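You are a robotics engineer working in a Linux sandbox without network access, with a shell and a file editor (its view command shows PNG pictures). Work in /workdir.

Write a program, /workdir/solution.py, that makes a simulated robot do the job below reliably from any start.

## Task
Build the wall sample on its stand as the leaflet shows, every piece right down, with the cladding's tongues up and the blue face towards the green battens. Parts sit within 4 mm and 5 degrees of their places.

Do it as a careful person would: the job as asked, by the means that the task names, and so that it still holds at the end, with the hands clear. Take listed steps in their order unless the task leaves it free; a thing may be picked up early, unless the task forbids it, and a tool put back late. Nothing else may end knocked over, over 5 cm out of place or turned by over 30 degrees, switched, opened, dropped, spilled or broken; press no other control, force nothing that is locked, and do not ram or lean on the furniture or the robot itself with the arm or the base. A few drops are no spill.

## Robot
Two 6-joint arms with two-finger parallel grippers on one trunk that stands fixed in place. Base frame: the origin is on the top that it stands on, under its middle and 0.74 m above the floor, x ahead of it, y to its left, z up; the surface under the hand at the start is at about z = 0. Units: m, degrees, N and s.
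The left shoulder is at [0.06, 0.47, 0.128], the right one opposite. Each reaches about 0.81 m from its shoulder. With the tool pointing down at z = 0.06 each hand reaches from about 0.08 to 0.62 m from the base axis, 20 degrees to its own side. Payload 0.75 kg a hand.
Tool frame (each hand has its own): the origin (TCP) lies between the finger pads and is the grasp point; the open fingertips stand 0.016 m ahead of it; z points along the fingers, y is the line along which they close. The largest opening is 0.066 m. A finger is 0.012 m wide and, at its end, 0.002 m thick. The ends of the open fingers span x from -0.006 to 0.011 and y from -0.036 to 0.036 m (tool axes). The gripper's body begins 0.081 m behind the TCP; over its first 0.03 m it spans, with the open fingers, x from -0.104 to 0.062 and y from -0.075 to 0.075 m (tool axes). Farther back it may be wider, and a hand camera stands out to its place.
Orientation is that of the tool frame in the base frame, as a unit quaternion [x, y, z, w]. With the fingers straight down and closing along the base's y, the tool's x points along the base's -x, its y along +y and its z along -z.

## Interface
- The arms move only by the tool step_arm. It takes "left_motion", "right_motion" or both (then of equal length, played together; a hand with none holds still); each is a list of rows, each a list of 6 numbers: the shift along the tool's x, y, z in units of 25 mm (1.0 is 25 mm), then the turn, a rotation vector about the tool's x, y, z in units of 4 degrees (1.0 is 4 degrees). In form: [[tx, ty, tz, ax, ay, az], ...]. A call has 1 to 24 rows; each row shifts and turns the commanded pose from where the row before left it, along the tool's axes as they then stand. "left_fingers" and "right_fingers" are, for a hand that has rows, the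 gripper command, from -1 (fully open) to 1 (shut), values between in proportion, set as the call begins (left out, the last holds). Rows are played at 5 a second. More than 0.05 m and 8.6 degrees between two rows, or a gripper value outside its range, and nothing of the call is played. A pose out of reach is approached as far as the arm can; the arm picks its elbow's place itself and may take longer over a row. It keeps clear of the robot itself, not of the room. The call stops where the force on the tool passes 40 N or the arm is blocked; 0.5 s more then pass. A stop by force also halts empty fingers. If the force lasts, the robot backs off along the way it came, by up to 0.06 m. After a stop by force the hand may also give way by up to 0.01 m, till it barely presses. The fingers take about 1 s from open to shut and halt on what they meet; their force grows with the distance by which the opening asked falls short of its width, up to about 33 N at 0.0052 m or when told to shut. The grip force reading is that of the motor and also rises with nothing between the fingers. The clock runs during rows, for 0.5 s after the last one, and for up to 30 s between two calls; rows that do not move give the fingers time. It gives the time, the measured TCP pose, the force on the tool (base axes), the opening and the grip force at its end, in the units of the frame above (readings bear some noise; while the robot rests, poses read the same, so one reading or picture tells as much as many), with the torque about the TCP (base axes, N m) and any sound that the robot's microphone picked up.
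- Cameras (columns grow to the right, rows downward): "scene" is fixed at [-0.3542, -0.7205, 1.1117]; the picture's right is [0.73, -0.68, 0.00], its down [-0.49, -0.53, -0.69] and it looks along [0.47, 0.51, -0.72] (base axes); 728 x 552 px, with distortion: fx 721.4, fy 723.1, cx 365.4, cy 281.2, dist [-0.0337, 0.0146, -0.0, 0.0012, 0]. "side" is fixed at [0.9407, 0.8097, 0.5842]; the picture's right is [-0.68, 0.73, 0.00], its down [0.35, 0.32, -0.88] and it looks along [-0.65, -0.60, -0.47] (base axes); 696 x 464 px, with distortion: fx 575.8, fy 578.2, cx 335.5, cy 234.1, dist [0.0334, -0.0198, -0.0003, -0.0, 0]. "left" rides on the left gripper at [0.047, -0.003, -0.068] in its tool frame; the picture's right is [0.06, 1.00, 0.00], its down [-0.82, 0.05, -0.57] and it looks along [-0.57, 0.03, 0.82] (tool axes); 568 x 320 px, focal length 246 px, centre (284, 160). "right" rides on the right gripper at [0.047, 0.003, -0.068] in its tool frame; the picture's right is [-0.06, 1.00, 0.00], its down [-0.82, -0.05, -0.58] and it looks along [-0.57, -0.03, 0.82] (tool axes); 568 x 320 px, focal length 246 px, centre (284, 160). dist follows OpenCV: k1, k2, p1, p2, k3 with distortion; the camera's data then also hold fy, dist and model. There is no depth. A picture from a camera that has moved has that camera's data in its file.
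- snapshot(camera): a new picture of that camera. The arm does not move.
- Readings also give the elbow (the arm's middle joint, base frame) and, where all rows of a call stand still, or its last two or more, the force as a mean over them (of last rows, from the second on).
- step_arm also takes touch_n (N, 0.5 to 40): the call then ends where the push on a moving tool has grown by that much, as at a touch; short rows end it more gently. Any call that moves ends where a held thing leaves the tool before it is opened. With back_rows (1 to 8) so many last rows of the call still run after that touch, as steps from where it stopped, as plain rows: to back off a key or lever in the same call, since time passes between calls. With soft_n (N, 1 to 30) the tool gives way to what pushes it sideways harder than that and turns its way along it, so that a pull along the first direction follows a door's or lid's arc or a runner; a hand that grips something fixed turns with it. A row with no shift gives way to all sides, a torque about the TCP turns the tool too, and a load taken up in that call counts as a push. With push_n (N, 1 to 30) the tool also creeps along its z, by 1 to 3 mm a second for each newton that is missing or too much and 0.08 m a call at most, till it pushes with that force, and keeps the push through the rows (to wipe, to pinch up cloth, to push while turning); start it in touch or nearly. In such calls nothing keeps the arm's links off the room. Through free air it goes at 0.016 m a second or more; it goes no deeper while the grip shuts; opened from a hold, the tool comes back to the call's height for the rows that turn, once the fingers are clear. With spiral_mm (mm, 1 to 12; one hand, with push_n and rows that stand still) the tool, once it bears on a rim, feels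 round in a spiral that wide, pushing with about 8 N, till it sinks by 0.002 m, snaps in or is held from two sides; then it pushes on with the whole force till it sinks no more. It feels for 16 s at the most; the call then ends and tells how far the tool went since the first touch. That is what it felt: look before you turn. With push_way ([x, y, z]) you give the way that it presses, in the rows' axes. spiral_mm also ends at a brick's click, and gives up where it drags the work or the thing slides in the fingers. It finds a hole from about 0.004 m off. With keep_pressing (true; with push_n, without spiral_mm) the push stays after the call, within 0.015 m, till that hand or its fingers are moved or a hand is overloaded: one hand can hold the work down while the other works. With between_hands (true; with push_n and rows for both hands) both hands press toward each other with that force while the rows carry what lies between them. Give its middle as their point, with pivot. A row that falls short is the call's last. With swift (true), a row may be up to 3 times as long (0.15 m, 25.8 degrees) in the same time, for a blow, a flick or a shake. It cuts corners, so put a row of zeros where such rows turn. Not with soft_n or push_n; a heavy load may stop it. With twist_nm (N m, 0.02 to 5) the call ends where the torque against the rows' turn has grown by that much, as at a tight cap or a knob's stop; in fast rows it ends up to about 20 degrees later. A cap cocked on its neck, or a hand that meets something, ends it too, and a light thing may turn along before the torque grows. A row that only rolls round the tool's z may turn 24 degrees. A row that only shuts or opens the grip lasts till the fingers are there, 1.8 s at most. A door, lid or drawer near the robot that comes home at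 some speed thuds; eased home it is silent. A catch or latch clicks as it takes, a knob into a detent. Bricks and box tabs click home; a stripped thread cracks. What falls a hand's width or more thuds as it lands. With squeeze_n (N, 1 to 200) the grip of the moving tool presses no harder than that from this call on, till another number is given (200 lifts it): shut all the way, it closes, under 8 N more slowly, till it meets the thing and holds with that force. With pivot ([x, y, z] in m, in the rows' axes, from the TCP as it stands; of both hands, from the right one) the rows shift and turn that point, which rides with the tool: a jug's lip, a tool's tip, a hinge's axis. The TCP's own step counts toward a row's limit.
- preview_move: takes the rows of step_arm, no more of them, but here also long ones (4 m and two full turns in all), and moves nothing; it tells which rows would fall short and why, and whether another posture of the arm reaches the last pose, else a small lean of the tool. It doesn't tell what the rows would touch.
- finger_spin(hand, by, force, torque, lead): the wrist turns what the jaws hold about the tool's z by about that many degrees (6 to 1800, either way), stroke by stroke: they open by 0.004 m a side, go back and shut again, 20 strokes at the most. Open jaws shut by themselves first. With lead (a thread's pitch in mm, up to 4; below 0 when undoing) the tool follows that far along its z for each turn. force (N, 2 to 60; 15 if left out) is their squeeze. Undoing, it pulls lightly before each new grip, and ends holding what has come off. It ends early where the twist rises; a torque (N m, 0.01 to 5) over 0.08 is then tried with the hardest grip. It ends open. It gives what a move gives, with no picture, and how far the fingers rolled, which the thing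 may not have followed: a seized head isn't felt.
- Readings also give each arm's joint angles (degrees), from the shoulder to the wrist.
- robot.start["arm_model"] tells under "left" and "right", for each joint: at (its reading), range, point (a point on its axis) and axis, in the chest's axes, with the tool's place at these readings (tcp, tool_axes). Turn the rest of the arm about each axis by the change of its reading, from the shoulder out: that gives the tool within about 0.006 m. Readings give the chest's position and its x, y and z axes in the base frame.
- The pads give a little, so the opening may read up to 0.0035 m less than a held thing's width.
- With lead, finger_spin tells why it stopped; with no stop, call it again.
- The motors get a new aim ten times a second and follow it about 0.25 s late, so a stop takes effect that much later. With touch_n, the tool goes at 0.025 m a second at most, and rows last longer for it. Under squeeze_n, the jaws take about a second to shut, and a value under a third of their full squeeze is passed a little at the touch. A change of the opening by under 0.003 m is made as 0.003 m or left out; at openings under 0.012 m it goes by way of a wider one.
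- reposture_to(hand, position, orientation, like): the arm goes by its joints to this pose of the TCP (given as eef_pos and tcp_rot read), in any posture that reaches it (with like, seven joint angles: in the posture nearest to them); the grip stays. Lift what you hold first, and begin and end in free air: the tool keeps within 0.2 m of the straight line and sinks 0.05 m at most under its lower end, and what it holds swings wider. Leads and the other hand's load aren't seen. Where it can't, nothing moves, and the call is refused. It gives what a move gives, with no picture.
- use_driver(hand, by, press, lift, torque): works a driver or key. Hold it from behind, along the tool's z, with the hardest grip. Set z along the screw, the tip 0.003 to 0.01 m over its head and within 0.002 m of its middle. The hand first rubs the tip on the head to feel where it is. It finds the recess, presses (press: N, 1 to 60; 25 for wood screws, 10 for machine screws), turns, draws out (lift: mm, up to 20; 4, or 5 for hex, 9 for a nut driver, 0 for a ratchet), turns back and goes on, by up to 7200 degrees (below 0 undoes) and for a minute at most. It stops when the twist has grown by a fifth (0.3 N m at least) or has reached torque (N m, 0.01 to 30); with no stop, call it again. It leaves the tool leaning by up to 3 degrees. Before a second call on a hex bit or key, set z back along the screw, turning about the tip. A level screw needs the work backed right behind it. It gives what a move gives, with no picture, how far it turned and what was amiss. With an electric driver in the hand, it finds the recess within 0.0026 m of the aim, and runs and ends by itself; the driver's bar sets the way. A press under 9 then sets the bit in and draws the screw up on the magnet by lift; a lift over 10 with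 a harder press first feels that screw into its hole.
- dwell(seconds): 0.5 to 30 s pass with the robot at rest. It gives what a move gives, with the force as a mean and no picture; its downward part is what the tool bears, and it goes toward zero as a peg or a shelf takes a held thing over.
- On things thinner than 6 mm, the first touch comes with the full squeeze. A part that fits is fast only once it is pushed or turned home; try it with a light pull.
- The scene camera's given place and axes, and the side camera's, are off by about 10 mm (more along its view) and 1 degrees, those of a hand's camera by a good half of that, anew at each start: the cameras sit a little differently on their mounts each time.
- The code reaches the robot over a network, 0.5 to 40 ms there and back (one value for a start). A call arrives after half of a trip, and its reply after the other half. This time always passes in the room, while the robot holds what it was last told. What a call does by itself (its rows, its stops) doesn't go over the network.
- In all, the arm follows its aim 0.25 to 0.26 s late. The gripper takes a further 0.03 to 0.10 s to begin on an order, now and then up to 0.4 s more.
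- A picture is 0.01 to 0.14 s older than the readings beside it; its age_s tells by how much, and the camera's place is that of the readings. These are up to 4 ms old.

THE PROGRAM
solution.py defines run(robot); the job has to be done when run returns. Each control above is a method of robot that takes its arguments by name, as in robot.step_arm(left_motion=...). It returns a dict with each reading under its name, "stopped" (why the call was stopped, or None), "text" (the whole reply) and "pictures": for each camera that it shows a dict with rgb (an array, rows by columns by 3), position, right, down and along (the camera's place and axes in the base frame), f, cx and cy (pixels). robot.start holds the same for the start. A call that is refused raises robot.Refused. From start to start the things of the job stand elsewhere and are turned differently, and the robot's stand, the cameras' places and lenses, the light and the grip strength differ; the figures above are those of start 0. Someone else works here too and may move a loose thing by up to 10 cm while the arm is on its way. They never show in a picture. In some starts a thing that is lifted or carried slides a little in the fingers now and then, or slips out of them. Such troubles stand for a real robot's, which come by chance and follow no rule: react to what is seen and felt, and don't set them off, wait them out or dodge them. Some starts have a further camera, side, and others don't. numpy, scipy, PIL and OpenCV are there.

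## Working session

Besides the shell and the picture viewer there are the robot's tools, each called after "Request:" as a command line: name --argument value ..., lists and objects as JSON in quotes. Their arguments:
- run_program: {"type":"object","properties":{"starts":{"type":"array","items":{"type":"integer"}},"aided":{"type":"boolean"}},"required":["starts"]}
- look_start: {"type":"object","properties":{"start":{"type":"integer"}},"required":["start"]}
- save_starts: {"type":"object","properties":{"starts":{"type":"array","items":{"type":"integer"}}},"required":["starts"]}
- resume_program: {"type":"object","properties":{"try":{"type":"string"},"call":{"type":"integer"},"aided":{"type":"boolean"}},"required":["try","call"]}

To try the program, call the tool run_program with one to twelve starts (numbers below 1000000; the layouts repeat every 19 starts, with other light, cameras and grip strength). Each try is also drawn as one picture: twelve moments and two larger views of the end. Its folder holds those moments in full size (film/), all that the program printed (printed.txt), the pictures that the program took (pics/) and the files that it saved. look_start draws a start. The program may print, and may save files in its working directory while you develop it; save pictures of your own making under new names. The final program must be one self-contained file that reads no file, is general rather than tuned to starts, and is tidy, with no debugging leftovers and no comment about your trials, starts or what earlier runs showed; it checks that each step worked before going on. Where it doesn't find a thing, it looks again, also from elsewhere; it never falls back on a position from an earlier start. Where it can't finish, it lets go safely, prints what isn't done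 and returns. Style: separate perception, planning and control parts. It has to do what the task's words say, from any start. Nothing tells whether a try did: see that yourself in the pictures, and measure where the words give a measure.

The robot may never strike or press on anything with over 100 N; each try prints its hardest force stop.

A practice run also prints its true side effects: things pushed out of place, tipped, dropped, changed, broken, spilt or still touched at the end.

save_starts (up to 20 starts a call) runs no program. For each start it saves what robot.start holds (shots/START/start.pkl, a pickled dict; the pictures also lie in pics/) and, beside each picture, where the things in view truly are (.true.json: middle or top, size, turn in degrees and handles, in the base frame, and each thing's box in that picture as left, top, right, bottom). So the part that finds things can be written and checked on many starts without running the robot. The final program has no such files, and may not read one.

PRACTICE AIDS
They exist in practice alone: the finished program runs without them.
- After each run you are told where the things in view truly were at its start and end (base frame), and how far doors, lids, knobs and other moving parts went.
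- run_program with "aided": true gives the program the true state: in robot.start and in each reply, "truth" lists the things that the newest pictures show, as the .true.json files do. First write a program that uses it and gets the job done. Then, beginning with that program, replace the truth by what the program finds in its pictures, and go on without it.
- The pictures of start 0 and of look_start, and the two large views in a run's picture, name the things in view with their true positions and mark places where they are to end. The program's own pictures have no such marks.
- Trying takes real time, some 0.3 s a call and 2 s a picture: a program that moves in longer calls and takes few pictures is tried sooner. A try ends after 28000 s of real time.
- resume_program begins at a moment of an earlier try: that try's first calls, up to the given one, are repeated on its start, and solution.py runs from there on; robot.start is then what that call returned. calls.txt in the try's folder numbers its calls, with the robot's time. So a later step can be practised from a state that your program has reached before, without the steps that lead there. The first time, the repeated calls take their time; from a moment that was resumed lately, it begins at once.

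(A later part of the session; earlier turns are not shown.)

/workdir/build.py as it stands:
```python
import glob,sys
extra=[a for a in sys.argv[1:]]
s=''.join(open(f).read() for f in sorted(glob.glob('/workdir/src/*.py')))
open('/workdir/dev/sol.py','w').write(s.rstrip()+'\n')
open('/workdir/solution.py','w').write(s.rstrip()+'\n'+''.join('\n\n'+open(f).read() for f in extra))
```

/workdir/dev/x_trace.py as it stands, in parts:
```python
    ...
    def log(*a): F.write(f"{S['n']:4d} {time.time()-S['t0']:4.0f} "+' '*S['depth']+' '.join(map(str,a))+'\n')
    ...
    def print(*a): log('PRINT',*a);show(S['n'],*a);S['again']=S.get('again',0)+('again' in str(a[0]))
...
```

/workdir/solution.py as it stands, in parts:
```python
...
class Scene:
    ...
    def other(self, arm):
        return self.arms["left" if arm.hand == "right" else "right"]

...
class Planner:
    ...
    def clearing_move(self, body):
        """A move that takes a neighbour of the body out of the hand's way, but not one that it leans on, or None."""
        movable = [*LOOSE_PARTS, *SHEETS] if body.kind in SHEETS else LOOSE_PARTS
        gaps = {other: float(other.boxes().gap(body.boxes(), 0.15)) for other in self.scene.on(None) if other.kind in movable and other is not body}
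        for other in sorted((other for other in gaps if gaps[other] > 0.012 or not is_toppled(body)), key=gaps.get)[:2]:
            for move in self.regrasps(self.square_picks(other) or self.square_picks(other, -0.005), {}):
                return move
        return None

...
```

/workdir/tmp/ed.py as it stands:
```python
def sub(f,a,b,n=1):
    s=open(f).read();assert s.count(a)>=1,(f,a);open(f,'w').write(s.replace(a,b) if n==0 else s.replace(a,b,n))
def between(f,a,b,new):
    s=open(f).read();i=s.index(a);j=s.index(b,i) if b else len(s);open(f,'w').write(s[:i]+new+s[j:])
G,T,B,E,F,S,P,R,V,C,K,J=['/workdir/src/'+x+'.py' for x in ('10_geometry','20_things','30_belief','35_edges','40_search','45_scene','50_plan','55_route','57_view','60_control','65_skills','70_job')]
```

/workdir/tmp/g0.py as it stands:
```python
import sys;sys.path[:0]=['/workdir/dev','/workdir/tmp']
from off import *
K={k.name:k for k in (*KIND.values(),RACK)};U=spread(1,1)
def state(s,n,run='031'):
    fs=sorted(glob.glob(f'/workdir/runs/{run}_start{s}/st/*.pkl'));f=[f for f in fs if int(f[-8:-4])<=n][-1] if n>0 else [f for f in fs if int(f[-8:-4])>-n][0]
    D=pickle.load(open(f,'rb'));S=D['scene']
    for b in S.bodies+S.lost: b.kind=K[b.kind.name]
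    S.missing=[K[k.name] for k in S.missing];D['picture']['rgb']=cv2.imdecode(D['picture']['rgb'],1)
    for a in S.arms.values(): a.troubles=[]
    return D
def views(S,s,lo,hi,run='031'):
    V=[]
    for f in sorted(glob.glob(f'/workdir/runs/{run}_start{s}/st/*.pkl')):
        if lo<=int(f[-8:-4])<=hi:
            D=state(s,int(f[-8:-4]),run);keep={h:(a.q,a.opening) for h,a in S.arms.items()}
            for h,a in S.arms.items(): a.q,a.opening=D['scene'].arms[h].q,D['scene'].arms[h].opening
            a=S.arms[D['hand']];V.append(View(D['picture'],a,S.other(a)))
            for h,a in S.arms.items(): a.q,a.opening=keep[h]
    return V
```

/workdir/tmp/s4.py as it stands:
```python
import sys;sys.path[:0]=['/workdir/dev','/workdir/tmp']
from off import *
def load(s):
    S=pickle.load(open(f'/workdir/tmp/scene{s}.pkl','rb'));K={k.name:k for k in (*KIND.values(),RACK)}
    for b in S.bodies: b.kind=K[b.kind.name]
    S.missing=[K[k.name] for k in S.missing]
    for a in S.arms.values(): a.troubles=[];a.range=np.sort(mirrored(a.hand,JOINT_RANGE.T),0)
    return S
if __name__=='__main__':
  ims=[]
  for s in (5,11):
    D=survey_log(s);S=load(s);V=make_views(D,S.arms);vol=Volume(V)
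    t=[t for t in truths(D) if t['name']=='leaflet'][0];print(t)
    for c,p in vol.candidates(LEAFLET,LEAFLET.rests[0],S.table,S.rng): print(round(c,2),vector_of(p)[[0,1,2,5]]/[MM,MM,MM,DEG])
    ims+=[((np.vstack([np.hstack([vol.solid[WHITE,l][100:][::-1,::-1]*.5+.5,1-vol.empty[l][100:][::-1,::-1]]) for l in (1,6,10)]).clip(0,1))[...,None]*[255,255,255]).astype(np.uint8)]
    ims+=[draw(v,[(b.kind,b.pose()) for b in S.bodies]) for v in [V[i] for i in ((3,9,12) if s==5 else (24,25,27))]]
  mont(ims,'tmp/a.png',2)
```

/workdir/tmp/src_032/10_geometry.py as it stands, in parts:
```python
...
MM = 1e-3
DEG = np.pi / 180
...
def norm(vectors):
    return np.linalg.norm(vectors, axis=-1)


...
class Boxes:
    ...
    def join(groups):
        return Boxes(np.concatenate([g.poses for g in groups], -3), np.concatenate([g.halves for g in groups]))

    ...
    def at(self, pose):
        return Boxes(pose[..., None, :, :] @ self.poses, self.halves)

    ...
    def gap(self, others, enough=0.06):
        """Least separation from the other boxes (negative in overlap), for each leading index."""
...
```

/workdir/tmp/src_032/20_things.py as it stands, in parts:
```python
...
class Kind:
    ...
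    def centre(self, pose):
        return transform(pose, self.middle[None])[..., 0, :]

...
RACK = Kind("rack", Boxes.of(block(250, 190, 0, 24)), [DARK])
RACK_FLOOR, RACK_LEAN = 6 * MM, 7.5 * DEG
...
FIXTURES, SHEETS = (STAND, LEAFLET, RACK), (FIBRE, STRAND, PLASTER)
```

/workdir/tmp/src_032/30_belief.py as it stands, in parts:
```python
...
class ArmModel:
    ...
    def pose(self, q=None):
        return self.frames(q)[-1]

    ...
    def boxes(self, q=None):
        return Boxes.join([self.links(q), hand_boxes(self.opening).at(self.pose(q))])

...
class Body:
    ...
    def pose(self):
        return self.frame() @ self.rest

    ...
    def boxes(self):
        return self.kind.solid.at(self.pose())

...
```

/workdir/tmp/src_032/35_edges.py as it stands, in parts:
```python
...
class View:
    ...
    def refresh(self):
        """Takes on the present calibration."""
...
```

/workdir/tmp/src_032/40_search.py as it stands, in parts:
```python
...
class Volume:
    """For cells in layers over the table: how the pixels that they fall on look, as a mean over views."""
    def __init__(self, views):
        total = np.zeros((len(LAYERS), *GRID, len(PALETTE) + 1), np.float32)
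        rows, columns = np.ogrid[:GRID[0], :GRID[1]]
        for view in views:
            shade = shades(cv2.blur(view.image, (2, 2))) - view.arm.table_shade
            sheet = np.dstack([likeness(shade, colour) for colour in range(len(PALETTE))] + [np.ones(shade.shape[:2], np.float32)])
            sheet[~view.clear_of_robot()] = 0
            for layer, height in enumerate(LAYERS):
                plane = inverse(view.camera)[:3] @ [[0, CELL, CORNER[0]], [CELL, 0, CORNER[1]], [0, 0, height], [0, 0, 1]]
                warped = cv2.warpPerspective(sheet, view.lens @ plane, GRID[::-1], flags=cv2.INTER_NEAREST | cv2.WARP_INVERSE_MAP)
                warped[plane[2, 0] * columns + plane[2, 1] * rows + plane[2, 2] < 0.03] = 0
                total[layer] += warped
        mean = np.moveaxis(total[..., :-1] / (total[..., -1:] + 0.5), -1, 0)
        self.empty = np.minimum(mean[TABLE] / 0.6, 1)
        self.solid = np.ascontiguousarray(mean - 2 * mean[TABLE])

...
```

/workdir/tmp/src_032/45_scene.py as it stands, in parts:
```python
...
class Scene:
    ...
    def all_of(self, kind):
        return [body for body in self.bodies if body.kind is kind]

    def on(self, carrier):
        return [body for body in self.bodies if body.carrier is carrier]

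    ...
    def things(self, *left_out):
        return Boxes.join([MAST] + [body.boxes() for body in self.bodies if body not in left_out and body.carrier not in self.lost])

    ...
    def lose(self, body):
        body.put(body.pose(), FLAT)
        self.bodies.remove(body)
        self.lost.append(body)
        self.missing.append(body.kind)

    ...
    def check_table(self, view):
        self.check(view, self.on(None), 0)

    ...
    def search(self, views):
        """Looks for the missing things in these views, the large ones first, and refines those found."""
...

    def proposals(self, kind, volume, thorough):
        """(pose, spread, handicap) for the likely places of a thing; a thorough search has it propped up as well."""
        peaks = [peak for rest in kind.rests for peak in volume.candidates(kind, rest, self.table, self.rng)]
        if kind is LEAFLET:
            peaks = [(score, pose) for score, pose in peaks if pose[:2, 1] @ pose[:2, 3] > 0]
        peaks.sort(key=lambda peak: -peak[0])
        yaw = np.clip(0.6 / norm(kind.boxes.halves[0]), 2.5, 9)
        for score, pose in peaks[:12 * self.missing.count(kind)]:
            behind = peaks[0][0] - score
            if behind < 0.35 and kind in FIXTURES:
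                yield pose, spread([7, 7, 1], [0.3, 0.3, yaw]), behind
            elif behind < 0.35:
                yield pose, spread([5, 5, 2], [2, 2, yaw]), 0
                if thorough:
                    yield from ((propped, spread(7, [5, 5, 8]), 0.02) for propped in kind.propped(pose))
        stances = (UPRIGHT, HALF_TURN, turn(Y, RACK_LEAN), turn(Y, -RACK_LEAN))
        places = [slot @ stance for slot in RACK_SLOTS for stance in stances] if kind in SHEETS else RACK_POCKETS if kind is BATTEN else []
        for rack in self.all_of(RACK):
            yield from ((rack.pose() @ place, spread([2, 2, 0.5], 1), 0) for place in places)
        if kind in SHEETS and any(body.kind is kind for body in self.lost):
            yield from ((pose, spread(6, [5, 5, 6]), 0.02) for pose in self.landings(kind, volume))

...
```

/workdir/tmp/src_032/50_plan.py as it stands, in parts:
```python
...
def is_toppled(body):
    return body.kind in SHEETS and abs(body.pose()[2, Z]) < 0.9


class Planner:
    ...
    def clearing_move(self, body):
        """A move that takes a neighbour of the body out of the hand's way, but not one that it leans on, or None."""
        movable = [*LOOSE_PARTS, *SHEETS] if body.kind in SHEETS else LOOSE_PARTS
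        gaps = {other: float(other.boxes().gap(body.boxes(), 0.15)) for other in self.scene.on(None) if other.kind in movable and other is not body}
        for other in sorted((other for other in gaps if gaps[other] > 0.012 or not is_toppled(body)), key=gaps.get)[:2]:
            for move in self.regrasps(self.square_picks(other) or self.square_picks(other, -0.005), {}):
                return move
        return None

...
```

```bash
cd /workdir; awk '$1>=320 && $1<=350' runs/032_start208/trace.txt | cut -c1-210 | head -70; cd tmp; cat > h1.py <<'E'
from g0 import *
for s,run in ((208,'032'),(206,'032')):
    last={}
    for f in sorted(glob.glob(f'/workdir/runs/{run}_start{s}/st/*.pkl')):
        D=pickle.load(open(f,'rb'));n=int(f[-8:-4])
        for t in D['truth']:
            if t['name'] in('sample stand','treated batten') or 'board piece' in t['name']:
                key=t['name'];c=np.array(t['centre'])/MM
                seen=last.setdefault(key,[])
                if not any(norm(c-o)<4 for o in seen): seen.append(c);print(s,n,key,c.round(),t['yaw'],t['tilt'])
E
python3 h1.py
```

```text
 320 1401   fingers -> 31.0 reads 30.7 force 0.1
 320 1401  back_off 
 321 1403   follow -> lT n1 e[ 0.1 -0.3  3.1] dq[ 0 -4 -1  0  0  0] F[ 3  1 -5]
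 322 1404   follow -> l  n3 e[-0.6 -0.5  2.5] dq[ 0 -5  2 -1 -3  1] F[ 0  0 -5]
 323 1405   see l leafle n24 q 0.52/0.55 d [ 0.5 -0.6  0.2 -0.  -0.  -0. ] 
 323 1405   see l rack   n31 q 0.86/0.87 d [-0.3  0.5  0.2  0.   0.   0. ] 
 323 1405   see l strand n49 q 0.66/0.67 d [-1.7 -0.6  0.  -0.  -0.   0.2] err[ 1.8 -2.  -0.4] yaw-0.6 tilt 0.1/0
 323 1405   see l batten n22 q 0.68/0.80 d [-0.2 -0.6 -0.9  0.1  0.  -0.1] err[ 1.3 -2.4 -0.5] yaw86.4 tilt 89.9/90
 323 1406 next_move -> strand board left w15 lean45 cost7 at[446.3 468.9 150. ] grasp[  0.   0. 150.] 
 323 1406 PRINT LIES strand board [446. 469.  79.] [0.0, 0.0, -1.0] Move (array([0., 0.]), array([  0.,   0., 150.]), 7)
 323 1406 PRINT RESULT strand board stands
 323 1411 next_move -> fibre board left w22 lean6 cost18 at[283.3  25.2 161.5] grasp[  0.   0. 158.] spot[357.3 466.6   0. ]
 323 1411 PRINT LIES fibre board [284.  54. 107.] [-0.48, 0.02, 0.88] Pinch (array([ 0., 34.]), array([  0.,   0., 158.]), 18)
 323 1411 take 
 324 1416  fingers -> 60.8 reads 60.7 force 0.1
 325 1420  follow -> l  n1 e[-0.1 -0.3 -1.6] dq[-3  2  0  7  1  0] F[-8  6 -5] q[-32   9  72  -6  83  -3]
 326 1423  follow -> l  n1 e[ 1.4 -1.2 -2.8] dq[-2  6 -5  7  2  0] F[-7 13 -6] q[-62  25  54  -2  96 -66]
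 327 1424   see l stand  n56 q 0.63/0.65 d [ 1.1 -0.3 -0.1 -0.  -0.1 -0. ] 
 327 1424   see l leafle n16 q 0.86/0.87 d [ 0.4  1.   0.8  0.1 -0.   0. ] 
 327 1424   see l rack   n15 q 0.76/0.81 d [-0.5 -0.9 -0.3 -0.1  0.1  0. ] 
 327 1424   see l claddi n71 q 0.58/0.59 d [-1.   0.5  0.2  0.   0.1 -0. ] err[-0.2 -0.2  0. ] yaw-0.7 tilt 0.1/0
 327 1424   see l claddi n24 q 0.63/0.64 d [-1.2  0.3  0.6  0.1  0.1  0. ] err[-1.2 -0.4 -2.1] yaw-0.2 tilt 4.4/0
 327 1424   see l claddi n19 q 0.79/0.79 d [-0.2 -1.1  0.4 -0.1  0.   0. ] err[-0.9 -1.2 -0.1] yaw-0.2 tilt 0.2/0
 327 1424   see l fibre  n90 q 0.83/0.83 d [ 0.7  0.9  0.2 -0.  -0.2  0.1] err[ 0.5 -0.4 -0.4] yaw-0.4 tilt 28.5/29
 327 1424   see l plaste n22 q 0.94/0.98 d [-0.3 -0.9  0.5 -0.   0.1  0.1] err[0.5 0.  1.1] yaw-5.3 tilt 89.5/90
 328 1426  follow -> l  n2 e[-0.9  0.2 -0.7] dq[-1  0  1  1  1 -3] F[  7 -14   5]
 329 1427   see l fibre  n100 q 0.84/0.84 d [ 0.1  0.   0.3  0.   0.  -0. ] err[ 0.5 -0.6 -0.3] yaw-0.5 tilt 28.5/29
 330 1429  follow -> lT n1 e[-0.1  0.6 -0.1] dq[ 1 -3  5 -1 -4 -1] F[  6 -14   4]
 331 1430  follow -> lT n1 e[ 0.9  0.7 -1.4] dq[ 1 -3  8  1 -8 -1] F[ 2 -1  4]
 332 1431  follow -> lT n1 e[-1.1 -0.1  0.4] dq[ 0 -3  4 -2 -4 -1] F[-1 -2  4]
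 333 1433  follow -> lT n1 e[-0.4  0.2 -0.7] dq[-1 -1  2  1 -2 -1] F[-1  2  1]
 334 1434  follow -> lT n1 e[0.2 0.  0.6] dq[ 0  1 -2  1  2 -1] F[0 0 3]
 335 1435   see l fibre  n84 q 0.90/0.90 d [-0.3 -0.2  0.  -0.  -0.  -0. ] err[ 0.4 -0.4 -0.3] yaw-0.5 tilt 28.5/29
 336 1441  fingers -> 0.0 reads 39.5 force 26.5
 336 1441  grip -> slid [ 0.2  0.  -1.5 -0.   0.4  0. ]
 337 1446  follow -> l  n8 e[-0.3  0.4 -1.6] dq[-1 -1  5  2 -4 -2] F[  7 -11   1]
 337 1446  back_off 
 338 1447   see l stand  n93 q 0.13/0.19 d [-0.1  0.  -0.1  0.   0.   0. ] 
 338 1447  lose stand
 338 1447  take raised Setback('the stand is not where it was')
 338 1447 PRINT Trying the fibre board again: the stand is not where it was.
 338 1447 recover 
 338 1447  back_off 
 339 1449   follow -> lT n1 e[0.  0.9 1.4] dq[ 1  0 -3 -1  5  0] F[ 0 -1 -7]
 340 1456   follow -> l  n9 e[0.5 1.9 2.3] dq[ 5  1 -6 -6  5  3] F[ -9  11 -14]
 341 1457  tour 
 342 1461   follow -> l  n1 e[-0.7  4.6 -0.4] dq[  9 -10  13  -5  -5   0] F[ 5 -6 11] q[-40  -6  48  -3 119 -48]
 343 1466   follow -> l  n1 e[ 0.4 -1.3 -3.3] dq[ 15  -2   8 -17  -4   8] F[ 4 -2  4] q[ 22 -35  96  -2 115   1]
 345 1475   follow -> r  n1 e[ 2.4  0.8 -3.6] dq[ 4  8 -5 -6  4  1] F[-7 -2 -5] q[  9   9  55  13 112 -84]
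 347 1481   follow -> r  n1 e[ 0.   0.6 -2.9] dq[ 4 -1  7 -8 -4 -2] F[ -9 -11 -12] q[ 45  19  42  13 119 -83]
 349 1486   follow -> r  n1 e[-2.  -0.5  2.3] dq[ 7 -3 -2 -4  4  5] F[3 4 7] q[ 59 -25  94 -16 108 -47]
208 5 sample stand [214. -58.  79.] -7.0 0
208 5 plasterboard piece [285. 170.  66.] -90.0 0
208 5 strand board piece [285. 230.  85.] -90.0 0
208 5 fibre board piece [285. 110.  92.] -90.0 0
208 5 treated batten [108. 323.  79.] -104.0 0
208 5 treated batten [460. 286.  79.] -119.0 0
208 83 plasterboard piece [284. 169.  56.] -90.0 64
208 83 strand board piece [285. 240.  85.] -90.0 8
208 83 fibre board piece [285.  99.  93.] -90.0 8
208 143 plasterboard piece [284. 164.  30.] 91.0 90
208 143 fibre board piece [287.  54. 107.] -88.0 29
208 277 strand board piece [374. 316.  32.] 64.0 90
208 277 treated batten [566. 247.  13.] 87.0 90
208 311 strand board piece [371. 311. 114.] -110.0 56
208 316 strand board piece [449. 468. 108.] 22.0 0
208 323 strand board piece [449. 469.  79.] 22.0 0
208 338 sample stand [232. -32.  79.] 4.0 0
208 338 fibre board piece [286. 101. 148.] -90.0 4
208 341 fibre board piece [286. 117. 295.] -90.0 4
208 346 fibre board piece [210. 525. 276.] -72.0 4
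208 362 fibre board piece [267. 493. 107.] -17.0 2
208 371 fibre board piece [267. 495.  86.] -17.0 0
206 5 sample stand [196. -22.  79.] -76.0 0
206 5 plasterboard piece [285. 220.  66.] -90.0 0
206 5 strand board piece [285. 280.  85.] -90.0 0
206 5 fibre board piece [285. 160.  92.] -90.0 0
206 5 treated batten [175. 327.  79.] 4.0 0
206 5 treated batten [420. 330.  79.] -19.0 0
206 88 plasterboard piece [285. 185.  81.] -90.0 25
206 88 fibre board piece [285. 149.  93.] -90.0 8
206 148 plasterboard piece [285. 172.  47.] -90.0 68
206 148 fibre board piece [314.  46.  63.] -124.0 63
206 211 plasterboard piece [300. 184.  35.] -74.0 85
206 211 strand board piece [151. 168.  32.] -20.0 89
206 211 fibre board piece [388.  38.  11.] 91.0 90
206 333 treated batten [418. 330. 134.] -19.0 0
206 337 treated batten [455.  45. 110.] -180.0 1
206 347 treated batten [450.  45. 101.] -176.0 0
206 352 treated batten [369.  42.  35.] -10.0 90
206 512 treated batten [175. 328. 147.] 4.0 1
206 516 treated batten [444.  36. 126.] 130.0 2
206 525 treated batten [473. 153. 153.] 95.0 4
206 534 treated batten [463. 160.  79.] 94.0 0
```

View /workdir/runs/032_start208/film.png

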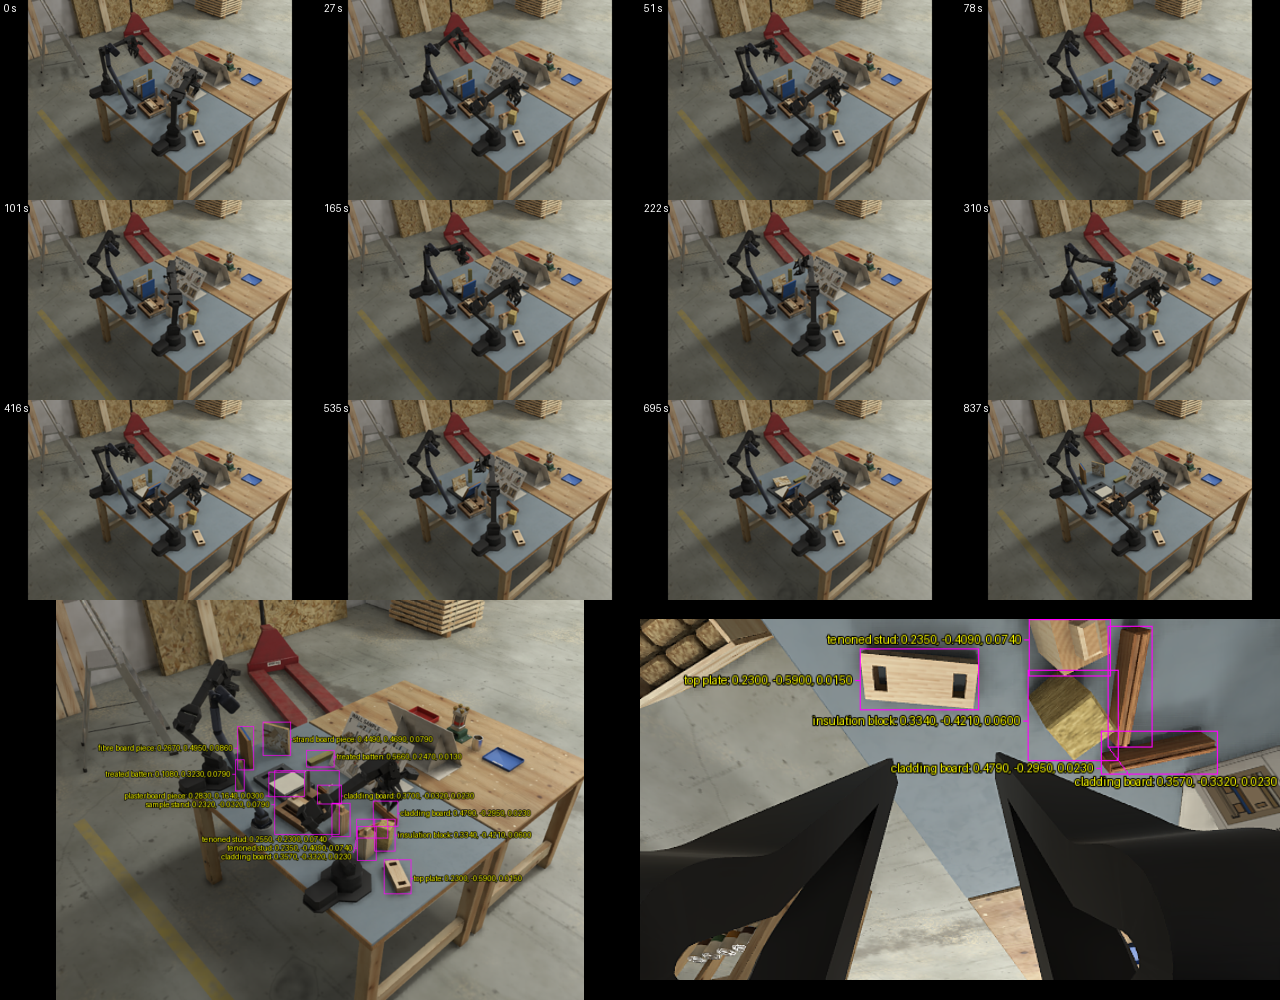

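```bash
cd /workdir; ls runs | grep -E '^030'; for s in 202 215; do cut -c1-170 runs/032_start$s/printed.txt | head -14; grep -n "search" runs/032_start$s/trace.txt | cut -c1-140 | head -16; done
```

```text
75 DROP plasterboard 88 -18 -4
79 Trying the plasterboard again: dropped on purpose.
226 RESULT plasterboard FAILED the plasterboard was not found
232 Trying the strand board again: it is not where it was.
252 LIES strand board [284. 436.  86.] [-0.14, 0.0, 0.99] Move (array([0., 0.]), array([  0.,   0., 150.]), 1)
252 RESULT strand board stands
265 DROP fibre board 75 -11 0
269 Trying the fibre board again: dropped on purpose.
293 LIES fibre board [262. 297. 110.] [-0.0, -0.0, 1.0] Move (array([0., 0.]), array([  0.,   0., 150.]), 2)
310 Trying the fibre board again: the left arm stopped: stopped in row 6 (left hand): the held thing left the tool; the commanded pose is now the measured one.
335 LIES fibre board [267. 295. 110.] [-0.0, 0.0, 1.0] Move (array([0., 0.]), array([  0.,   0., 150.]), 5)
405 RESULT fibre board fitted
405 The wall sample is built.
calls 407 real 1684 cpu 326 t 863.8 rss 421
34:  63  208 search 28
35:  63  356 search -> missing []
121: 102  464 search 7
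122: 102  552 search -> missing ['plasterboard']
332: 163  728 search 35
333: 163  851 search -> missing ['plasterboard']
678: 226 1050 search 63
679: 226 1123 search -> missing ['plasterboard']
732: 252 1201 search 7
733: 252 1253 search -> missing []
823: 293 1360 search 7
824: 293 1384 search -> missing []
913: 335 1492 search 7
914: 335 1521 search -> missing []
76 DROP plasterboard 108 17 1
80 Trying the plasterboard again: dropped on purpose.
101 LIES plasterboard [284. 389.  86.] [-0.0, -0.0, 1.0] NoneType 
119 LIES plasterboard [283. 389.  85.] [-0.0, -0.0, 1.0] NoneType 
131 DROP fibre board 76 15 -5
135 Trying the plasterboard again: dropped on purpose.
157 LIES plasterboard [283. 389.  85.] [-0.0, 0.0, 1.0] NoneType 
304 RESULT plasterboard FAILED the plasterboard was not found
333 DROP strand board 96 10 -4
337 Trying the strand board again: dropped on purpose.
357 LIES strand board [316. 461. 102.] [-0.0, 0.0, 1.0] Move (array([0., 0.]), array([  0.,   0., 135.]), 1)
434 RESULT strand board fitted
434 LIES fibre board [275. 342. 110.] [0.0, -0.0, 1.0] Move (array([0., 0.]), array([  0.,   0., 150.]), 1)
513 RESULT fibre board fitted
34:  63  177 search 28
35:  63  395 search -> missing []
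119: 101  489 search 7
120: 101  566 search -> missing []
173: 119  660 search 7
174: 119  710 search -> missing []
268: 157  839 search 7
269: 157  928 search -> missing []
323: 178 1020 search 7
324: 178 1070 search -> missing ['plasterboard']
533: 239 1223 search 35
534: 239 1277 search -> missing ['plasterboard']
890: 304 1439 search 63
891: 304 1479 search -> missing ['plasterboard']
934: 322 1557 search 7
935: 322 1586 search -> missing []
```

```bash
cd /workdir/tmp; cat > h2.py <<'E'
from g0 import *
def work(c):
    s,lo,hi,kind=c;kind=K[kind];D=state(s,-lo,'032');S=D['scene'];out=[f'{s} {lo} {kind.name} missing {[k.name for k in S.missing]}']
    if kind not in S.missing: S.lose(S.all_of(kind)[0])
    V=views(S,s,lo,hi,'032');t=time.time()
    tr={x['name']:(x['centre'],x['tilt'],x['yaw']) for m in range(lo,hi) for x in state(s,m,'032')['truth'] if 'board piece' in x['name']}
    out.append(str(tr))
    for v in V: S.check_table(v)
    out.append(str([(b.kind.name,(b.kind.centre(b.pose())/MM).round(),b.pose()[2,:3].round(2)) for b in S.bodies if b.kind in SHEETS]))
    fit=S.fit;log=[]
    def f(v,k,p,sig,*a,**kw):
        r=fit(v,k,p,sig,*a,**kw)
        if k is kind: log.append((r[0],k.centre(r[1])/MM,r[1][2,:3],sig[0]/MM,k.boxes.at(r[1]).gap(S.things(*S.all_of(RACK)))/MM))
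        return r
    S.fit=f;S.search(V);del S.fit
    for l in sorted(log,key=lambda l:-l[0])[:8]: out.append('    %.2f %s %s %s gap %s'%l)
    for b in S.all_of(kind): out.append(f'  => {kind.centre(b.pose())/MM} {b.pose()[2,:3]} {len(V)} views {time.time()-t:.0f}s')
    pickle.dump(S,open(f'/workdir/tmp/scene{s}{lo:03d}.pkl','wb'))
    cv2.imwrite(f'h2_{s}.png',np.vstack([np.hstack([state(s,n,'032')['picture']['rgb'][...,::-1] for n in row]) for row in ((hi-12,hi-9),(hi-5,hi))]))
    return '\n'.join(out)
from multiprocessing import Pool
p='plasterboard'
for o in Pool(2).imap(work,[(202,82,102,p),(215,159,178,p)]): print(o,flush=True)
E
time python3 h2.py; ls ../runs | tail -32 | head -14
```

```text
202 82 plasterboard missing ['plasterboard']
{'plasterboard piece': ([0.285, 0.399, 0.069], 32, -90.0), 'strand board piece': ([0.285, 0.44, 0.085], 8, -90.0), 'fibre board piece': ([0.285, 0.31, 0.092], 0, -90.0)}
[('fibre board', array([283., 307.,  92.]), array([-0., -0.,  1.])), ('strand board', array([278., 414.,  85.]), array([-0.13,  0.03,  0.99]))]
    0.48 [281.76 391.64  79.26] [0.44 0.   0.9 ] 6.0 gap -25.53106742348859
    0.46 [284.06 308.48  99.66] [-0.08  0.    1.  ] 6.0 gap -13.295287070049142
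    0.45 [281.84 391.79  80.17] [0.44 0.01 0.9 ] 6.0 gap -26.283518035484928
    0.42 [284.09 309.02  99.69] [-0.07  0.    1.  ] 6.0 gap -13.285273442987801
    0.37 [284.3  400.9   67.85] [ 0.61 -0.01  0.79] 6.0 gap -39.74972067993034
    0.36 [553.76 129.68  64.24] [-0.05  0.02  1.  ] 5.0 gap -10.446849848475464
    0.35 [283.73 308.98  99.35] [0.07 0.01 1.  ] 6.0 gap -13.0186093278778
    0.32 [284.27 418.03  33.05] [ 0.98 -0.09  0.19] 6.0 gap -37.20442063579775
215 159 plasterboard missing ['plasterboard']
{'plasterboard piece': ([0.29, 0.385, 0.084], 0, -90.0), 'strand board piece': ([0.285, 0.43, 0.085], 0, -90.0), 'fibre board piece': ([0.281, 0.337, 0.11], 0, -92.0)}
[('strand board', array([276., 415.,  84.]), array([-0.25,  0.03,  0.97])), ('fibre board', array([275., 342., 110.]), array([0., 0., 1.]))]
    0.67 [282.46 388.59  85.26] [ 0. -0.  1.] 6.0 gap -4.422769303950415
    0.67 [282.46 388.59  85.26] [-0.  0.  1.] 6.0 gap -4.4234329995498545
    0.67 [282.43 388.58  85.32] [-0.  0.  1.] 6.0 gap -4.471646884324247
    0.66 [282.44 388.63  85.21] [-0.  0.  1.] 6.0 gap -4.445690432545073
    0.66 [282.44 388.63  85.2 ] [ 0. -0.  1.] 6.0 gap -4.446462987401672
    0.65 [282.83 388.68  84.8 ] [ 0.   -0.01  1.  ] 6.0 gap -4.5520075662120645
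    0.65 [282.5  388.62  85.18] [ 0. -0.  1.] 4.0 gap -4.448696974320034
    0.65 [282.45 388.63  85.29] [ 0. -0.  1.] 6.0 gap -4.459321659106138
  => [282.5  388.99  86.1 ] [0. 0. 1.] 8 views 17s
028_start143
028_start144
028_start145
028_start146
028_start148
028_start149
028_start150
028_start152
028_start153
028_start166
029_start154
029_start155
029_start157
029_start170
real	0m29.563s
user	0m43.805s
sys	0m2.857s
```

```bash
cd /workdir/tmp; cat > e60.py <<'E'
from ed import *
sub(S,'''        for view in views:
            view.refresh()
        volume, before = Volume(views), list(self.bodies)
''','''        for view in views:
            view.refresh()
        for body in self.jostled():
            self.lose(body)
        volume, before = Volume(views), list(self.bodies)
''')
sub(S,'''    def proposals(self, kind, volume, thorough):''','''    def jostled(self):
        """The loose sheets beside a lost one: it may have pushed them, and its edges pass for theirs."""
        spots = [body.pose()[:2, 3] for body in self.lost if body.kind in SHEETS]
        return [body for body in self.on(None) if body.kind in SHEETS and any(norm(body.pose()[:2, 3] - spot) < 0.1 for spot in spots)]

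    def proposals(self, kind, volume, thorough):''')
sub(P,'''abs(body.pose()[2, Z]) < 0.9
''','''abs(body.pose()[2, Z]) < np.cos(2 * RACK_LEAN)
''')
sub(P,"gaps[other] > 0.012 or not is_toppled(body)","gaps[other] > 0.025 or not is_toppled(body)")
E
python3 e60.py; grep -n "RACK_LEAN =\|RACK_LEAN," ../src/*.py | head -3; cd ..; python3 build.py; cd tmp; cat > h3.py <<'E'
from g0 import *
def work(c):
    s,lo,hi,kind,run=c;kind=K[kind];D=state(s,-lo,run);S=D['scene'];out=[f'{s} {lo} {kind.name} missing {[k.name for k in S.missing]}']
    if kind not in S.missing: S.lose(S.all_of(kind)[0])
    V=views(S,s,lo,hi,run);t=time.time()
    tr={x['name'][:6]:(x['centre'],x['tilt'],x['yaw']) for m in range(lo,hi) for x in state(s,m,run)['truth'] if 'board piece' in x['name']}
    out.append('  true  '+str(tr))
    for v in V: S.check_table(v)
    sh=lambda:str([(b.kind.name[:6],(b.kind.centre(b.pose())/MM).round().tolist(),round(np.arccos(abs(b.pose()[2,2]).clip(0,1))/DEG)) for b in S.bodies if b.kind in SHEETS])
    out.append('  before'+sh()+str([b.kind.name for b in S.jostled()]))
    S.search(V)
    out.append('  after '+sh()+f' missing {[k.name for k in S.missing]} {time.time()-t:.0f}s')
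    pickle.dump(S,open(f'/workdir/tmp/scene{s}{lo:03d}.pkl','wb'))
    return '\n'.join(out)
from multiprocessing import Pool
p='plasterboard'
for o in Pool(2).imap(work,[(202,82,102,p,'032'),(215,83,101,p,'032'),(206,85,104,p,'032'),(208,82,101,p,'032'),(201,85,105,p,'031'),(203,84,103,p,'031'),(209,87,105,p,'031'),(212,226,244,"strand board",'031')]): print(o,flush=True)
E
time python3 h3.py
```

```text
../src/20_things.py:95:        return [foot @ pose_of(angle * hinge) @ inverse(foot) @ pose for angle in (-RACK_LEAN, RACK_LEAN)]
../src/20_things.py:169:RACK_FLOOR, RACK_LEAN = 6 * MM, 7.5 * DEG
202 82 plasterboard missing ['plasterboard']
  true  {'plaste': ([0.285, 0.399, 0.069], 32, -90.0), 'strand': ([0.285, 0.44, 0.085], 8, -90.0), 'fibre ': ([0.285, 0.31, 0.092], 0, -90.0)}
  before[('fibre ', [283.0, 307.0, 92.0], 0), ('strand', [278.0, 414.0, 85.0], 7)]['fibre board', 'strand board']
  after [('fibre ', [283.0, 307.0, 92.0], 0), ('plaste', [283.0, 396.0, 71.0], 32), ('strand', [284.0, 436.0, 85.0], 8)] missing [] 65s
215 83 plasterboard missing ['plasterboard']
  true  {'plaste': ([0.29, 0.385, 0.084], 0, -90.0), 'strand': ([0.285, 0.43, 0.085], 0, -90.0), 'fibre ': ([0.285, 0.31, 0.092], 0, -90.0)}
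  before[('fibre ', [279.0, 315.0, 92.0], 0), ('strand', [290.0, 406.0, 84.0], 9)]['fibre board', 'strand board']
  after [('fibre ', [279.0, 315.0, 93.0], 0), ('plaste', [283.0, 390.0, 85.0], 0), ('strand', [278.0, 435.0, 85.0], 0)] missing [] 54s
206 85 plasterboard missing ['plasterboard']
  true  {'plaste': ([0.285, 0.185, 0.081], 25, -90.0), 'strand': ([0.285, 0.28, 0.085], 0, -90.0), 'fibre ': ([0.285, 0.149, 0.093], 8, -90.0)}
  before[('fibre ', [285.0, 144.0, 92.0], 6), ('strand', [285.0, 278.0, 85.0], 0)]['fibre board', 'strand board']
  after [('strand', [285.0, 278.0, 85.0], 0), ('fibre ', [284.0, 147.0, 93.0], 8), ('plaste', [284.0, 184.0, 81.0], 25)] missing [] 61s
208 82 plasterboard missing ['plasterboard']
  true  {'plaste': ([0.284, 0.169, 0.056], 64, -90.0), 'strand': ([0.285, 0.24, 0.085], 8, -90.0), 'fibre ': ([0.285, 0.099, 0.093], 8, -90.0)}
  before[('fibre ', [281.0, 88.0, 93.0], 1), ('strand', [280.0, 248.0, 84.0], 2)]['strand board']
  after [('fibre ', [281.0, 88.0, 93.0], 1), ('strand', [282.0, 239.0, 85.0], 8), ('plaste', [281.0, 170.0, 56.0], 65)] missing [] 30s
201 85 plasterboard missing ['plasterboard']
  true  {'plaste': ([0.285, 0.191, 0.084], 0, -91.0), 'strand': ([0.285, 0.23, 0.085], 0, -90.0), 'fibre ': ([0.285, 0.11, 0.092], 0, -90.0)}
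  before[('fibre ', [282.0, 109.0, 92.0], 0), ('strand', [282.0, 229.0, 85.0], 0)]['fibre board', 'strand board']
  after [('fibre ', [281.0, 110.0, 93.0], 0), ('strand', [281.0, 229.0, 85.0], 0), ('plaste', [282.0, 186.0, 85.0], 4)] missing [] 47s
203 84 plasterboard missing ['plasterboard']
  true  {'plaste': ([0.284, 0.154, 0.084], 0, -90.0), 'strand': ([0.285, 0.23, 0.085], 0, -90.0), 'fibre ': ([0.285, 0.11, 0.092], 0, -90.0)}
  before[('fibre ', [283.0, 111.0, 92.0], 0), ('strand', [283.0, 230.0, 85.0], 0)]['fibre board', 'strand board']
  after [('fibre ', [283.0, 111.0, 92.0], 0), ('strand', [282.0, 230.0, 84.0], 1), ('plaste', [282.0, 155.0, 84.0], 0)] missing [] 58s
209 87 plasterboard missing ['plasterboard']
  true  {'plaste': ([0.285, 0.343, 0.07], 30, -90.0), 'strand': ([0.285, 0.43, 0.085], 0, -90.0), 'fibre ': ([0.285, 0.299, 0.093], 8, -90.0)}
  before[('fibre ', [280.0, 291.0, 93.0], 3), ('strand', [280.0, 432.0, 85.0], 1)]['fibre board', 'strand board']
  after [('strand', [280.0, 430.0, 86.0], 0), ('fibre ', [280.0, 299.0, 94.0], 8), ('plaste', [279.0, 340.0, 63.0], 33)] missing [] 81s
212 226 strand board missing ['strand board']
  true  {}
  before[('fibre ', [286.0, 207.0, 92.0], 0), ('plaste', [286.0, 286.0, 73.0], 28)]['plasterboard']
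  after [('fibre ', [286.0, 207.0, 92.0], 0), ('plaste', [286.0, 290.0, 72.0], 24), ('strand', [294.0, 432.0, 31.0], 76)] missing [] 29s
real	3m43.252s
user	6m54.326s
sys	0m7.492s
```

```bash
cd /workdir/tmp; python3 - <<'E'
from ed import *
sub(S,"norm(body.pose()[:2, 3] - spot) < 0.1 for","norm(body.pose()[:2, 3] - spot) < 0.15 for")
E
cd ..; python3 build.py; cd tmp; cat g5.py; cat ../dev/mock.py | head -70
```

```text
import sys;sys.path[:0]=['/workdir/dev','/workdir/tmp']
import mock
from mock import *
from g0 import K
def one(c):
    n,name=c;lay=(157 if n==1157 else n//1000)%19;sl=survey_log(lay);mock.survey_log=lambda s:sl
    ld=mock.load
    def load2(s):
        S=ld(s);sh={h:np.add(sl['start']['arm_model'][h]['point'][1],sl['start']['chest position']) for h in HANDS}
        for h,a in S.arms.items(): a.belief.mean[a.base]+=a.shoulder-sh[h];a.shoulder=sh[h]
        return S
    mock.load=load2
    def build(j):
        j.built.append(0)
        for p in WALL:
            if p.kind in SHEETS and SHEETS.index(p.kind)<=SHEETS.index(K[name]): j.install(p)
    Job.build=build
    return work(n,True)
from multiprocessing import Pool
p='plasterboard'
for o in Pool(2,maxtasksperchild=1).imap(one,[(205085,p),(214086,p),(209087,p),(211086,p)]): print(o,flush=True)
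"""Runs the job on a perfect kinematic robot with perfect perception: tests planning only."""
import sys;sys.path[:0]=['/workdir/dev','/workdir/tmp']
from s4 import *
import traceback
class Mock:
    Refused=RuntimeError
    def __init__(s,start):
        s.start=start;s.pose={h:read_pose(start,h) for h in HANDS};s.open={h:.066 for h in HANDS};s.calls=0;s.pics=0;s.rows=0;s.width=0;s.worst=[]
    def step_arm(s,**k):
        s.calls+=1
        for h in HANDS:
            if f'{h}_motion' in k:
                for r in k[f'{h}_motion']: s.pose[h]=s.pose[h]@pose_of(np.array(r)*Drive.ROW_UNITS);s.rows+=1
            if f'{h}_fingers' in k: s.open[h]=max(.033*(1-k[f'{h}_fingers']),s.width)
        r=dict(stopped=None,text='')
        for h in HANDS: r.update({f'{h}_eef_pos':s.pose[h][:3,3],f'{h}_tcp_rot':Rotation.from_matrix(s.pose[h][:3,:3]).as_quat(),f'{h}_gripper_width':s.open[h]})
        return r
def work(s,verbose=False):
    D=survey_log(s);R=Mock(D['start']);S=load(s);S.lost=[];S.rng=np.random.default_rng(int(os.environ.get('SEED',0)));out=[f'{s}:'];t0=time.time()
    sol.Scene=lambda start:S
    sol.print=lambda *a:out.append('<<'+' '.join(map(str,a))+'>>')
    Drive.PLAY=Drive.PLAY_BY_REACH=np.zeros(6)
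    Drive.press=lambda d,tool,f:d.glide(tool)
    J=Job(R);K=J.skills
    for a in K.arms:
        a.q=mirrored(a.hand,PARKED);R.pose[a.hand]=link_frames(a.shoulder,a.q)[-1];K.drives[a].aim=R.pose[a.hand]
    def picture(arm):
        R.pics+=1;v=View(D['start']['pictures'][arm.hand],arm,S.other(arm));return imagined(v,arm.q)
    K.picture=picture;S.observe=lambda *a,**k:{};S.reconsider=S.find_held=lambda *a:None;J.survey=lambda:None;S.search=lambda v:[S.add(b.kind,b.pose(),FLAT) for b in list(S.lost)]
    K.tour=lambda stops:[picture(K.arms[0])]
    def fr(views,body,pose): body.put(pose,FLAT,body.carrier);return 1
    S.find_released=fr
    g=K.grip
    def grip(m):
        R.width=m.width;g(m);R.width=0
        out.append(f"{m.body.kind.name[:2]}.{m.arm.hand[0].upper()}{m.width/MM:.0f}@{np.arccos(-m.tool()[2,2])/DEG:.0f}={m.cost:.0f}"+(f"~{(m.skew/DEG).round()}" if m.skew.any() else ""))
    K.grip=grip
    po=K.post_observer
    def post(body,way):
        po(body,way);o=S.other(body.carrier);st=S.all_of(STAND)[0]
        out.append('[%.1f%s%.0f]'%(expected_error(picture(o),body,st.pose()@way.stops[-1],st,S.things(body,st))/MM,'-|+'[1+int(np.sign(way.stops[-1][2,1]))],way.end[2,3]/MM))
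    K.post_observer=post
    r0=sol.route
    def route(arm,a,b,carried,obs,*x):
        t=time.time();p=r0(arm,a,b,carried,obs,*x)
        if p is None or time.time()-t>3:
            pickle.dump((arm,a,b,carried,obs),open(f'/workdir/tmp/route_{s}_{R.calls}.pkl','wb'));out.append(f'(route {R.calls} {time.time()-t:.0f}s)')
        if p is None and os.environ.get('STOP'): raise Unfinished('route')
        if p is not None:
            P=np.array([a,*p]);g=clearance(arm,np.concatenate([np.linspace(u,v,40) for u,v in zip(P,P[1:])]),carried,obs)
            if g.min()<.012: out.append(f'(gap {g[0]/MM:.0f}/{g.min()/MM:.0f}/{g[-1]/MM:.0f})')
        return p
    sol.route=route;pp=K.post
    def post2(o,b,*a):
        if not isinstance(b.carrier,ArmModel): out.append('LOOK')
        pp(o,b,*a)
    K.post=post2
    try: J.build();J.stand_clear()
    except Exception as e: out.append('FAIL '+(repr(e) if isinstance(e,Unfinished) else traceback.format_exc()))
    sol.route=r0
    return ' '.join(out)+f' calls {R.calls} rows {R.rows} pics {R.pics} {time.time()-t0:.0f}s'
if __name__=='__main__':
    from multiprocessing import Pool
    for o in Pool(2,maxtasksperchild=1).imap(work,list(map(int,sys.argv[1:])) or STARTS,1): print(o,flush=True)
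```

```bash
cd /workdir/tmp; sed -i 's/\[(205085,p),(214086,p),(209087,p),(211086,p)\]/[(202082,p),(215083,p),(206085,p),(208082,p),(209087,p),(201085,p)]/' g5.py; time timeout 400 python3 g5.py 2>&1 | cut -c1-700
```

```text
202082: fi.L22@30=59 pl.L12@13=32~[ 0. 44.] pl.L12@0=0 [0.9-12] st.L15@8=1 [1.2-12] fi.L22@30=6 [1.0+12] calls 147 rows 963 pics 80 13s
215083: pl.L12@0=3 [0.9+12] st.L15@7=1 [1.1+12] fi.L22@7=1 [1.3+12] calls 107 rows 769 pics 65 6s
206085: st.L15@14=52 st.R15@21=54 ba.L38@21=52 ba.L38@21=51 FAIL Unfinished('the plasterboard could not be fitted') calls 81 rows 543 pics 36 23s
208082: cl.R19@21=50 ba.L25@21=51 ba.L25@21=51 ba.L25@30=52 FAIL Unfinished('the plasterboard could not be fitted') calls 71 rows 359 pics 36 9s
209087: st.L15@0=59 st.L15@30=59 st.R16@7=51 st.R16@14=50 FAIL Unfinished('the plasterboard could not be fitted') calls 80 rows 486 pics 36 10s
201085: (gap 60/10/11) pl.L12@4=11 [0.8-12] st.L15@30=16 st.R15@7=3 [1.2-12] fi.L22@30=21 fi.R22@7=1 [1.2-12] calls 155 rows 1084 pics 77 13s
real	0m43.014s
user	1m4.274s
sys	0m9.897s
```

```bash
cd /workdir; python3 build.py; python3 tmp/unused.py; python3 -m pyflakes solution.py 2>&1 | head; grep -n -i -E "open\(|pickle|truth|debug|todo|start [0-9]|trial|earlier" solution.py | head; head -30 solution.py; md5sum solution.py; wc solution.py; time timeout 300 python3 dev/mock.py 0 5 13 16 2>&1 | cut -c1-420; rm -rf tmp/src_033; cp -r src tmp/src_033
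```

```text
once: ['run']
attrs never read: set()
1424 148 gaps = {other: float(other.boxes().gap(body.boxes(), 0.15)) for other in self.scene.on(Non
python3.13: No module named pyflakes
349:            if (ups @ other[2, :3]).max() > 0.7 and not any(self.same(other, earlier) for earlier in found):
1059:        trials = []
1065:            trials.append((quality, stand.pose()))
1068:        quality, pose = max(trials, key=lambda trial: trial[0], default=(0, None))
1665:        def is_open(a, b):
1673:        if is_open(start, goal):
1703:            if is_open(out[-1], back[-1]):
1714:        corners.append(next(i for i in range(len(path) - 1, here, -1) if i == here + 1 or is_open(path[here], path[i])))
"""Builds the wall sample on its stand, using both arms and their hand cameras.

The file has five parts:
  models      poses, boxes, the shapes of the things and the arms' kinematics
  perception  finds the things by colour, then tracks their edges and calibrates the arms on them
  planning    grasps, regrasps on the table, viewpoints and collision-free routes
  control     moves the soft joints to where they are wanted
  job         the leaflet's steps, each one checked before the next
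Lengths are in metres and angles in radians; tables of dimensions are in millimetres and degrees.
"""
from contextlib import suppress
from copy import copy
from dataclasses import dataclass, replace
from functools import cache

import cv2
import numpy as np
from scipy.ndimage import maximum_filter
from scipy.spatial.transform import Rotation

MM = 1e-3
DEG = np.pi / 180
X, Y, Z = 0, 1, 2


# ======================================================================================
# Models
# ======================================================================================

def shift(offset):
dde9742ccc596b81cd573d14bdb9dc07  solution.py
  2396  14481 122953 solution.py
0: (gap 60/8/11) pl.L12@7=8 [0.9+12] st.L15@11=1 [1.1-12] cl.L19@30=23 [0.8+104] cl.L19@30=19 [0.9+108] cl.R19@21=13 cl.L19@30=6 [0.9+114] ba.L38@14=2 [1.4|12] ba.L38@45=14 ba.L38@14=3 [1.1|12] fi.L22@14=2 [0.9+12] in.R60@14=9 in.L60@14=3 [1.0|64] st.L30@30=4 [1.7|64] st.R30@7=4 [1.6|64] to.R58@30=6 [0.9|184] calls 462 rows 3045 pics 271 38s
5: (gap 60/10/10) pl.L12@0=9 [0.9-12] st.L15@11=1 [1.3-12] cl.L19@14=5 [1.0-34] cl.R19@21=6 [0.9-74] cl.R19@21=6 [0.9-114] ba.L38@0=2 [2.0|12] ba.L38@0=1 [2.0|12] fi.L22@0=2 [0.9-12] in.R58@14=8 in.L60@14=2 [2.2|64] st.L16@14=3 [1.1|64] st.L16@30=3 [1.3|64] to.R58@0=10 to.L58@14=3 [0.8|184] calls 451 rows 2905 pics 270 37s
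13: pl.L12@7=4 [0.9+12] st.L15@30=19 st.R15@30=5 [1.4-12] cl.R19@14=5 [1.2-34] cl.R19@14=3 [1.0-74] (gap 35/9/9) cl.R19@7=4~[ 0. 13.] [1.0+114] ba.L38@30=6 [1.0|12] ba.L25@7=14 ba.L38@45=7 [1.1|12] fi.L22@30=19 fi.R22@21=4 [1.0-12] in.R60@7=4 [1.1|64] st.L16@30=6 [1.3|64] st.R45@0=17 st.R16@45=5 [1.3|64] to.R58@30=4 [1.2|184] calls 492 rows 3435 pics 282 39s
16: pl.L12@7=2 [0.9-12] st.L15@14=4 [1.1-12] cl.R19@14=3 [1.1-34] cl.R19@7=2 [1.0-74] cl.R19@7=2 [1.0-114] ba.L25@7=10 ba.R38@30=4 [1.1|12] ba.L38@21=3 [1.4|12] fi.L22@30=19 fi.R22@7=5 [0.9-12] in.R60@14=5 [1.0|64] st.R16@30=5 [1.2|64] st.R16@30=6 [0.8|64] to.R58@0=6 [1.2|184] calls 457 rows 3166 pics 270 34s
real	1m16.608s
user	2m18.906s
sys	0m8.017s
```

```bash
cd /workdir/tmp; python3 - <<'E'
from ed import *
sub(P,'''        gaps = {other: float(other.boxes().gap(body.boxes(), 0.15)) for other in self.scene.on(None) if other.kind in movable and other is not body}
''','''        neighbours = [other for other in self.scene.on(None) if other.kind in movable and other is not body]
        gaps = {other: float(other.boxes().gap(body.boxes(), 0.15)) for other in neighbours}
''')
sub(P,"sorted((other for other in gaps if gaps[other]","sorted((other for other in neighbours if gaps[other]")
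sub(S,"        trials = []\n","        guesses = []\n")
sub(S,"trials.append((quality","guesses.append((quality")
sub(S,"max(trials, key=lambda trial: trial[0]","max(guesses, key=lambda guess: guess[0]")
E
cd ..; python3 build.py; python3 tmp/unused.py; grep -c trial solution.py; (cd tmp; sed -i 's/\[(202082,p),(215083,p),(206085,p),(208082,p),(209087,p),(201085,p)\]/[(202082,p),(208082,p)]/' g5.py; timeout 200 python3 g5.py | cut -c1-200); python3 build.py; md5sum solution.py; tail -5 solution.py; rm -rf tmp/src_033; cp -r src tmp/src_033; cp solution.py tmp/solution_033.py
```

```text
once: ['run']
attrs never read: set()
0
202082: fi.L22@30=59 pl.L12@13=32~[ 0. 44.] pl.L12@0=0 [0.9-12] st.L15@8=1 [1.2-12] fi.L22@30=6 [1.0+12] calls 147 rows 963 pics 80 13s
208082: cl.R19@21=50 ba.L25@21=51 ba.L25@21=51 ba.L25@30=52 FAIL Unfinished('the plasterboard could not be fitted') calls 71 rows 359 pics 36 10s
eea1d1c342256b7efdca730701d13f91  solution.py
        job.build()
        print("The wall sample is built.")
    except Unfinished as reason:
        print(f"Not done, as {reason}. Still to be fitted: {', '.join(place.kind.name for place in WALL[len(job.built):])}.")
    job.stand_clear()
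```

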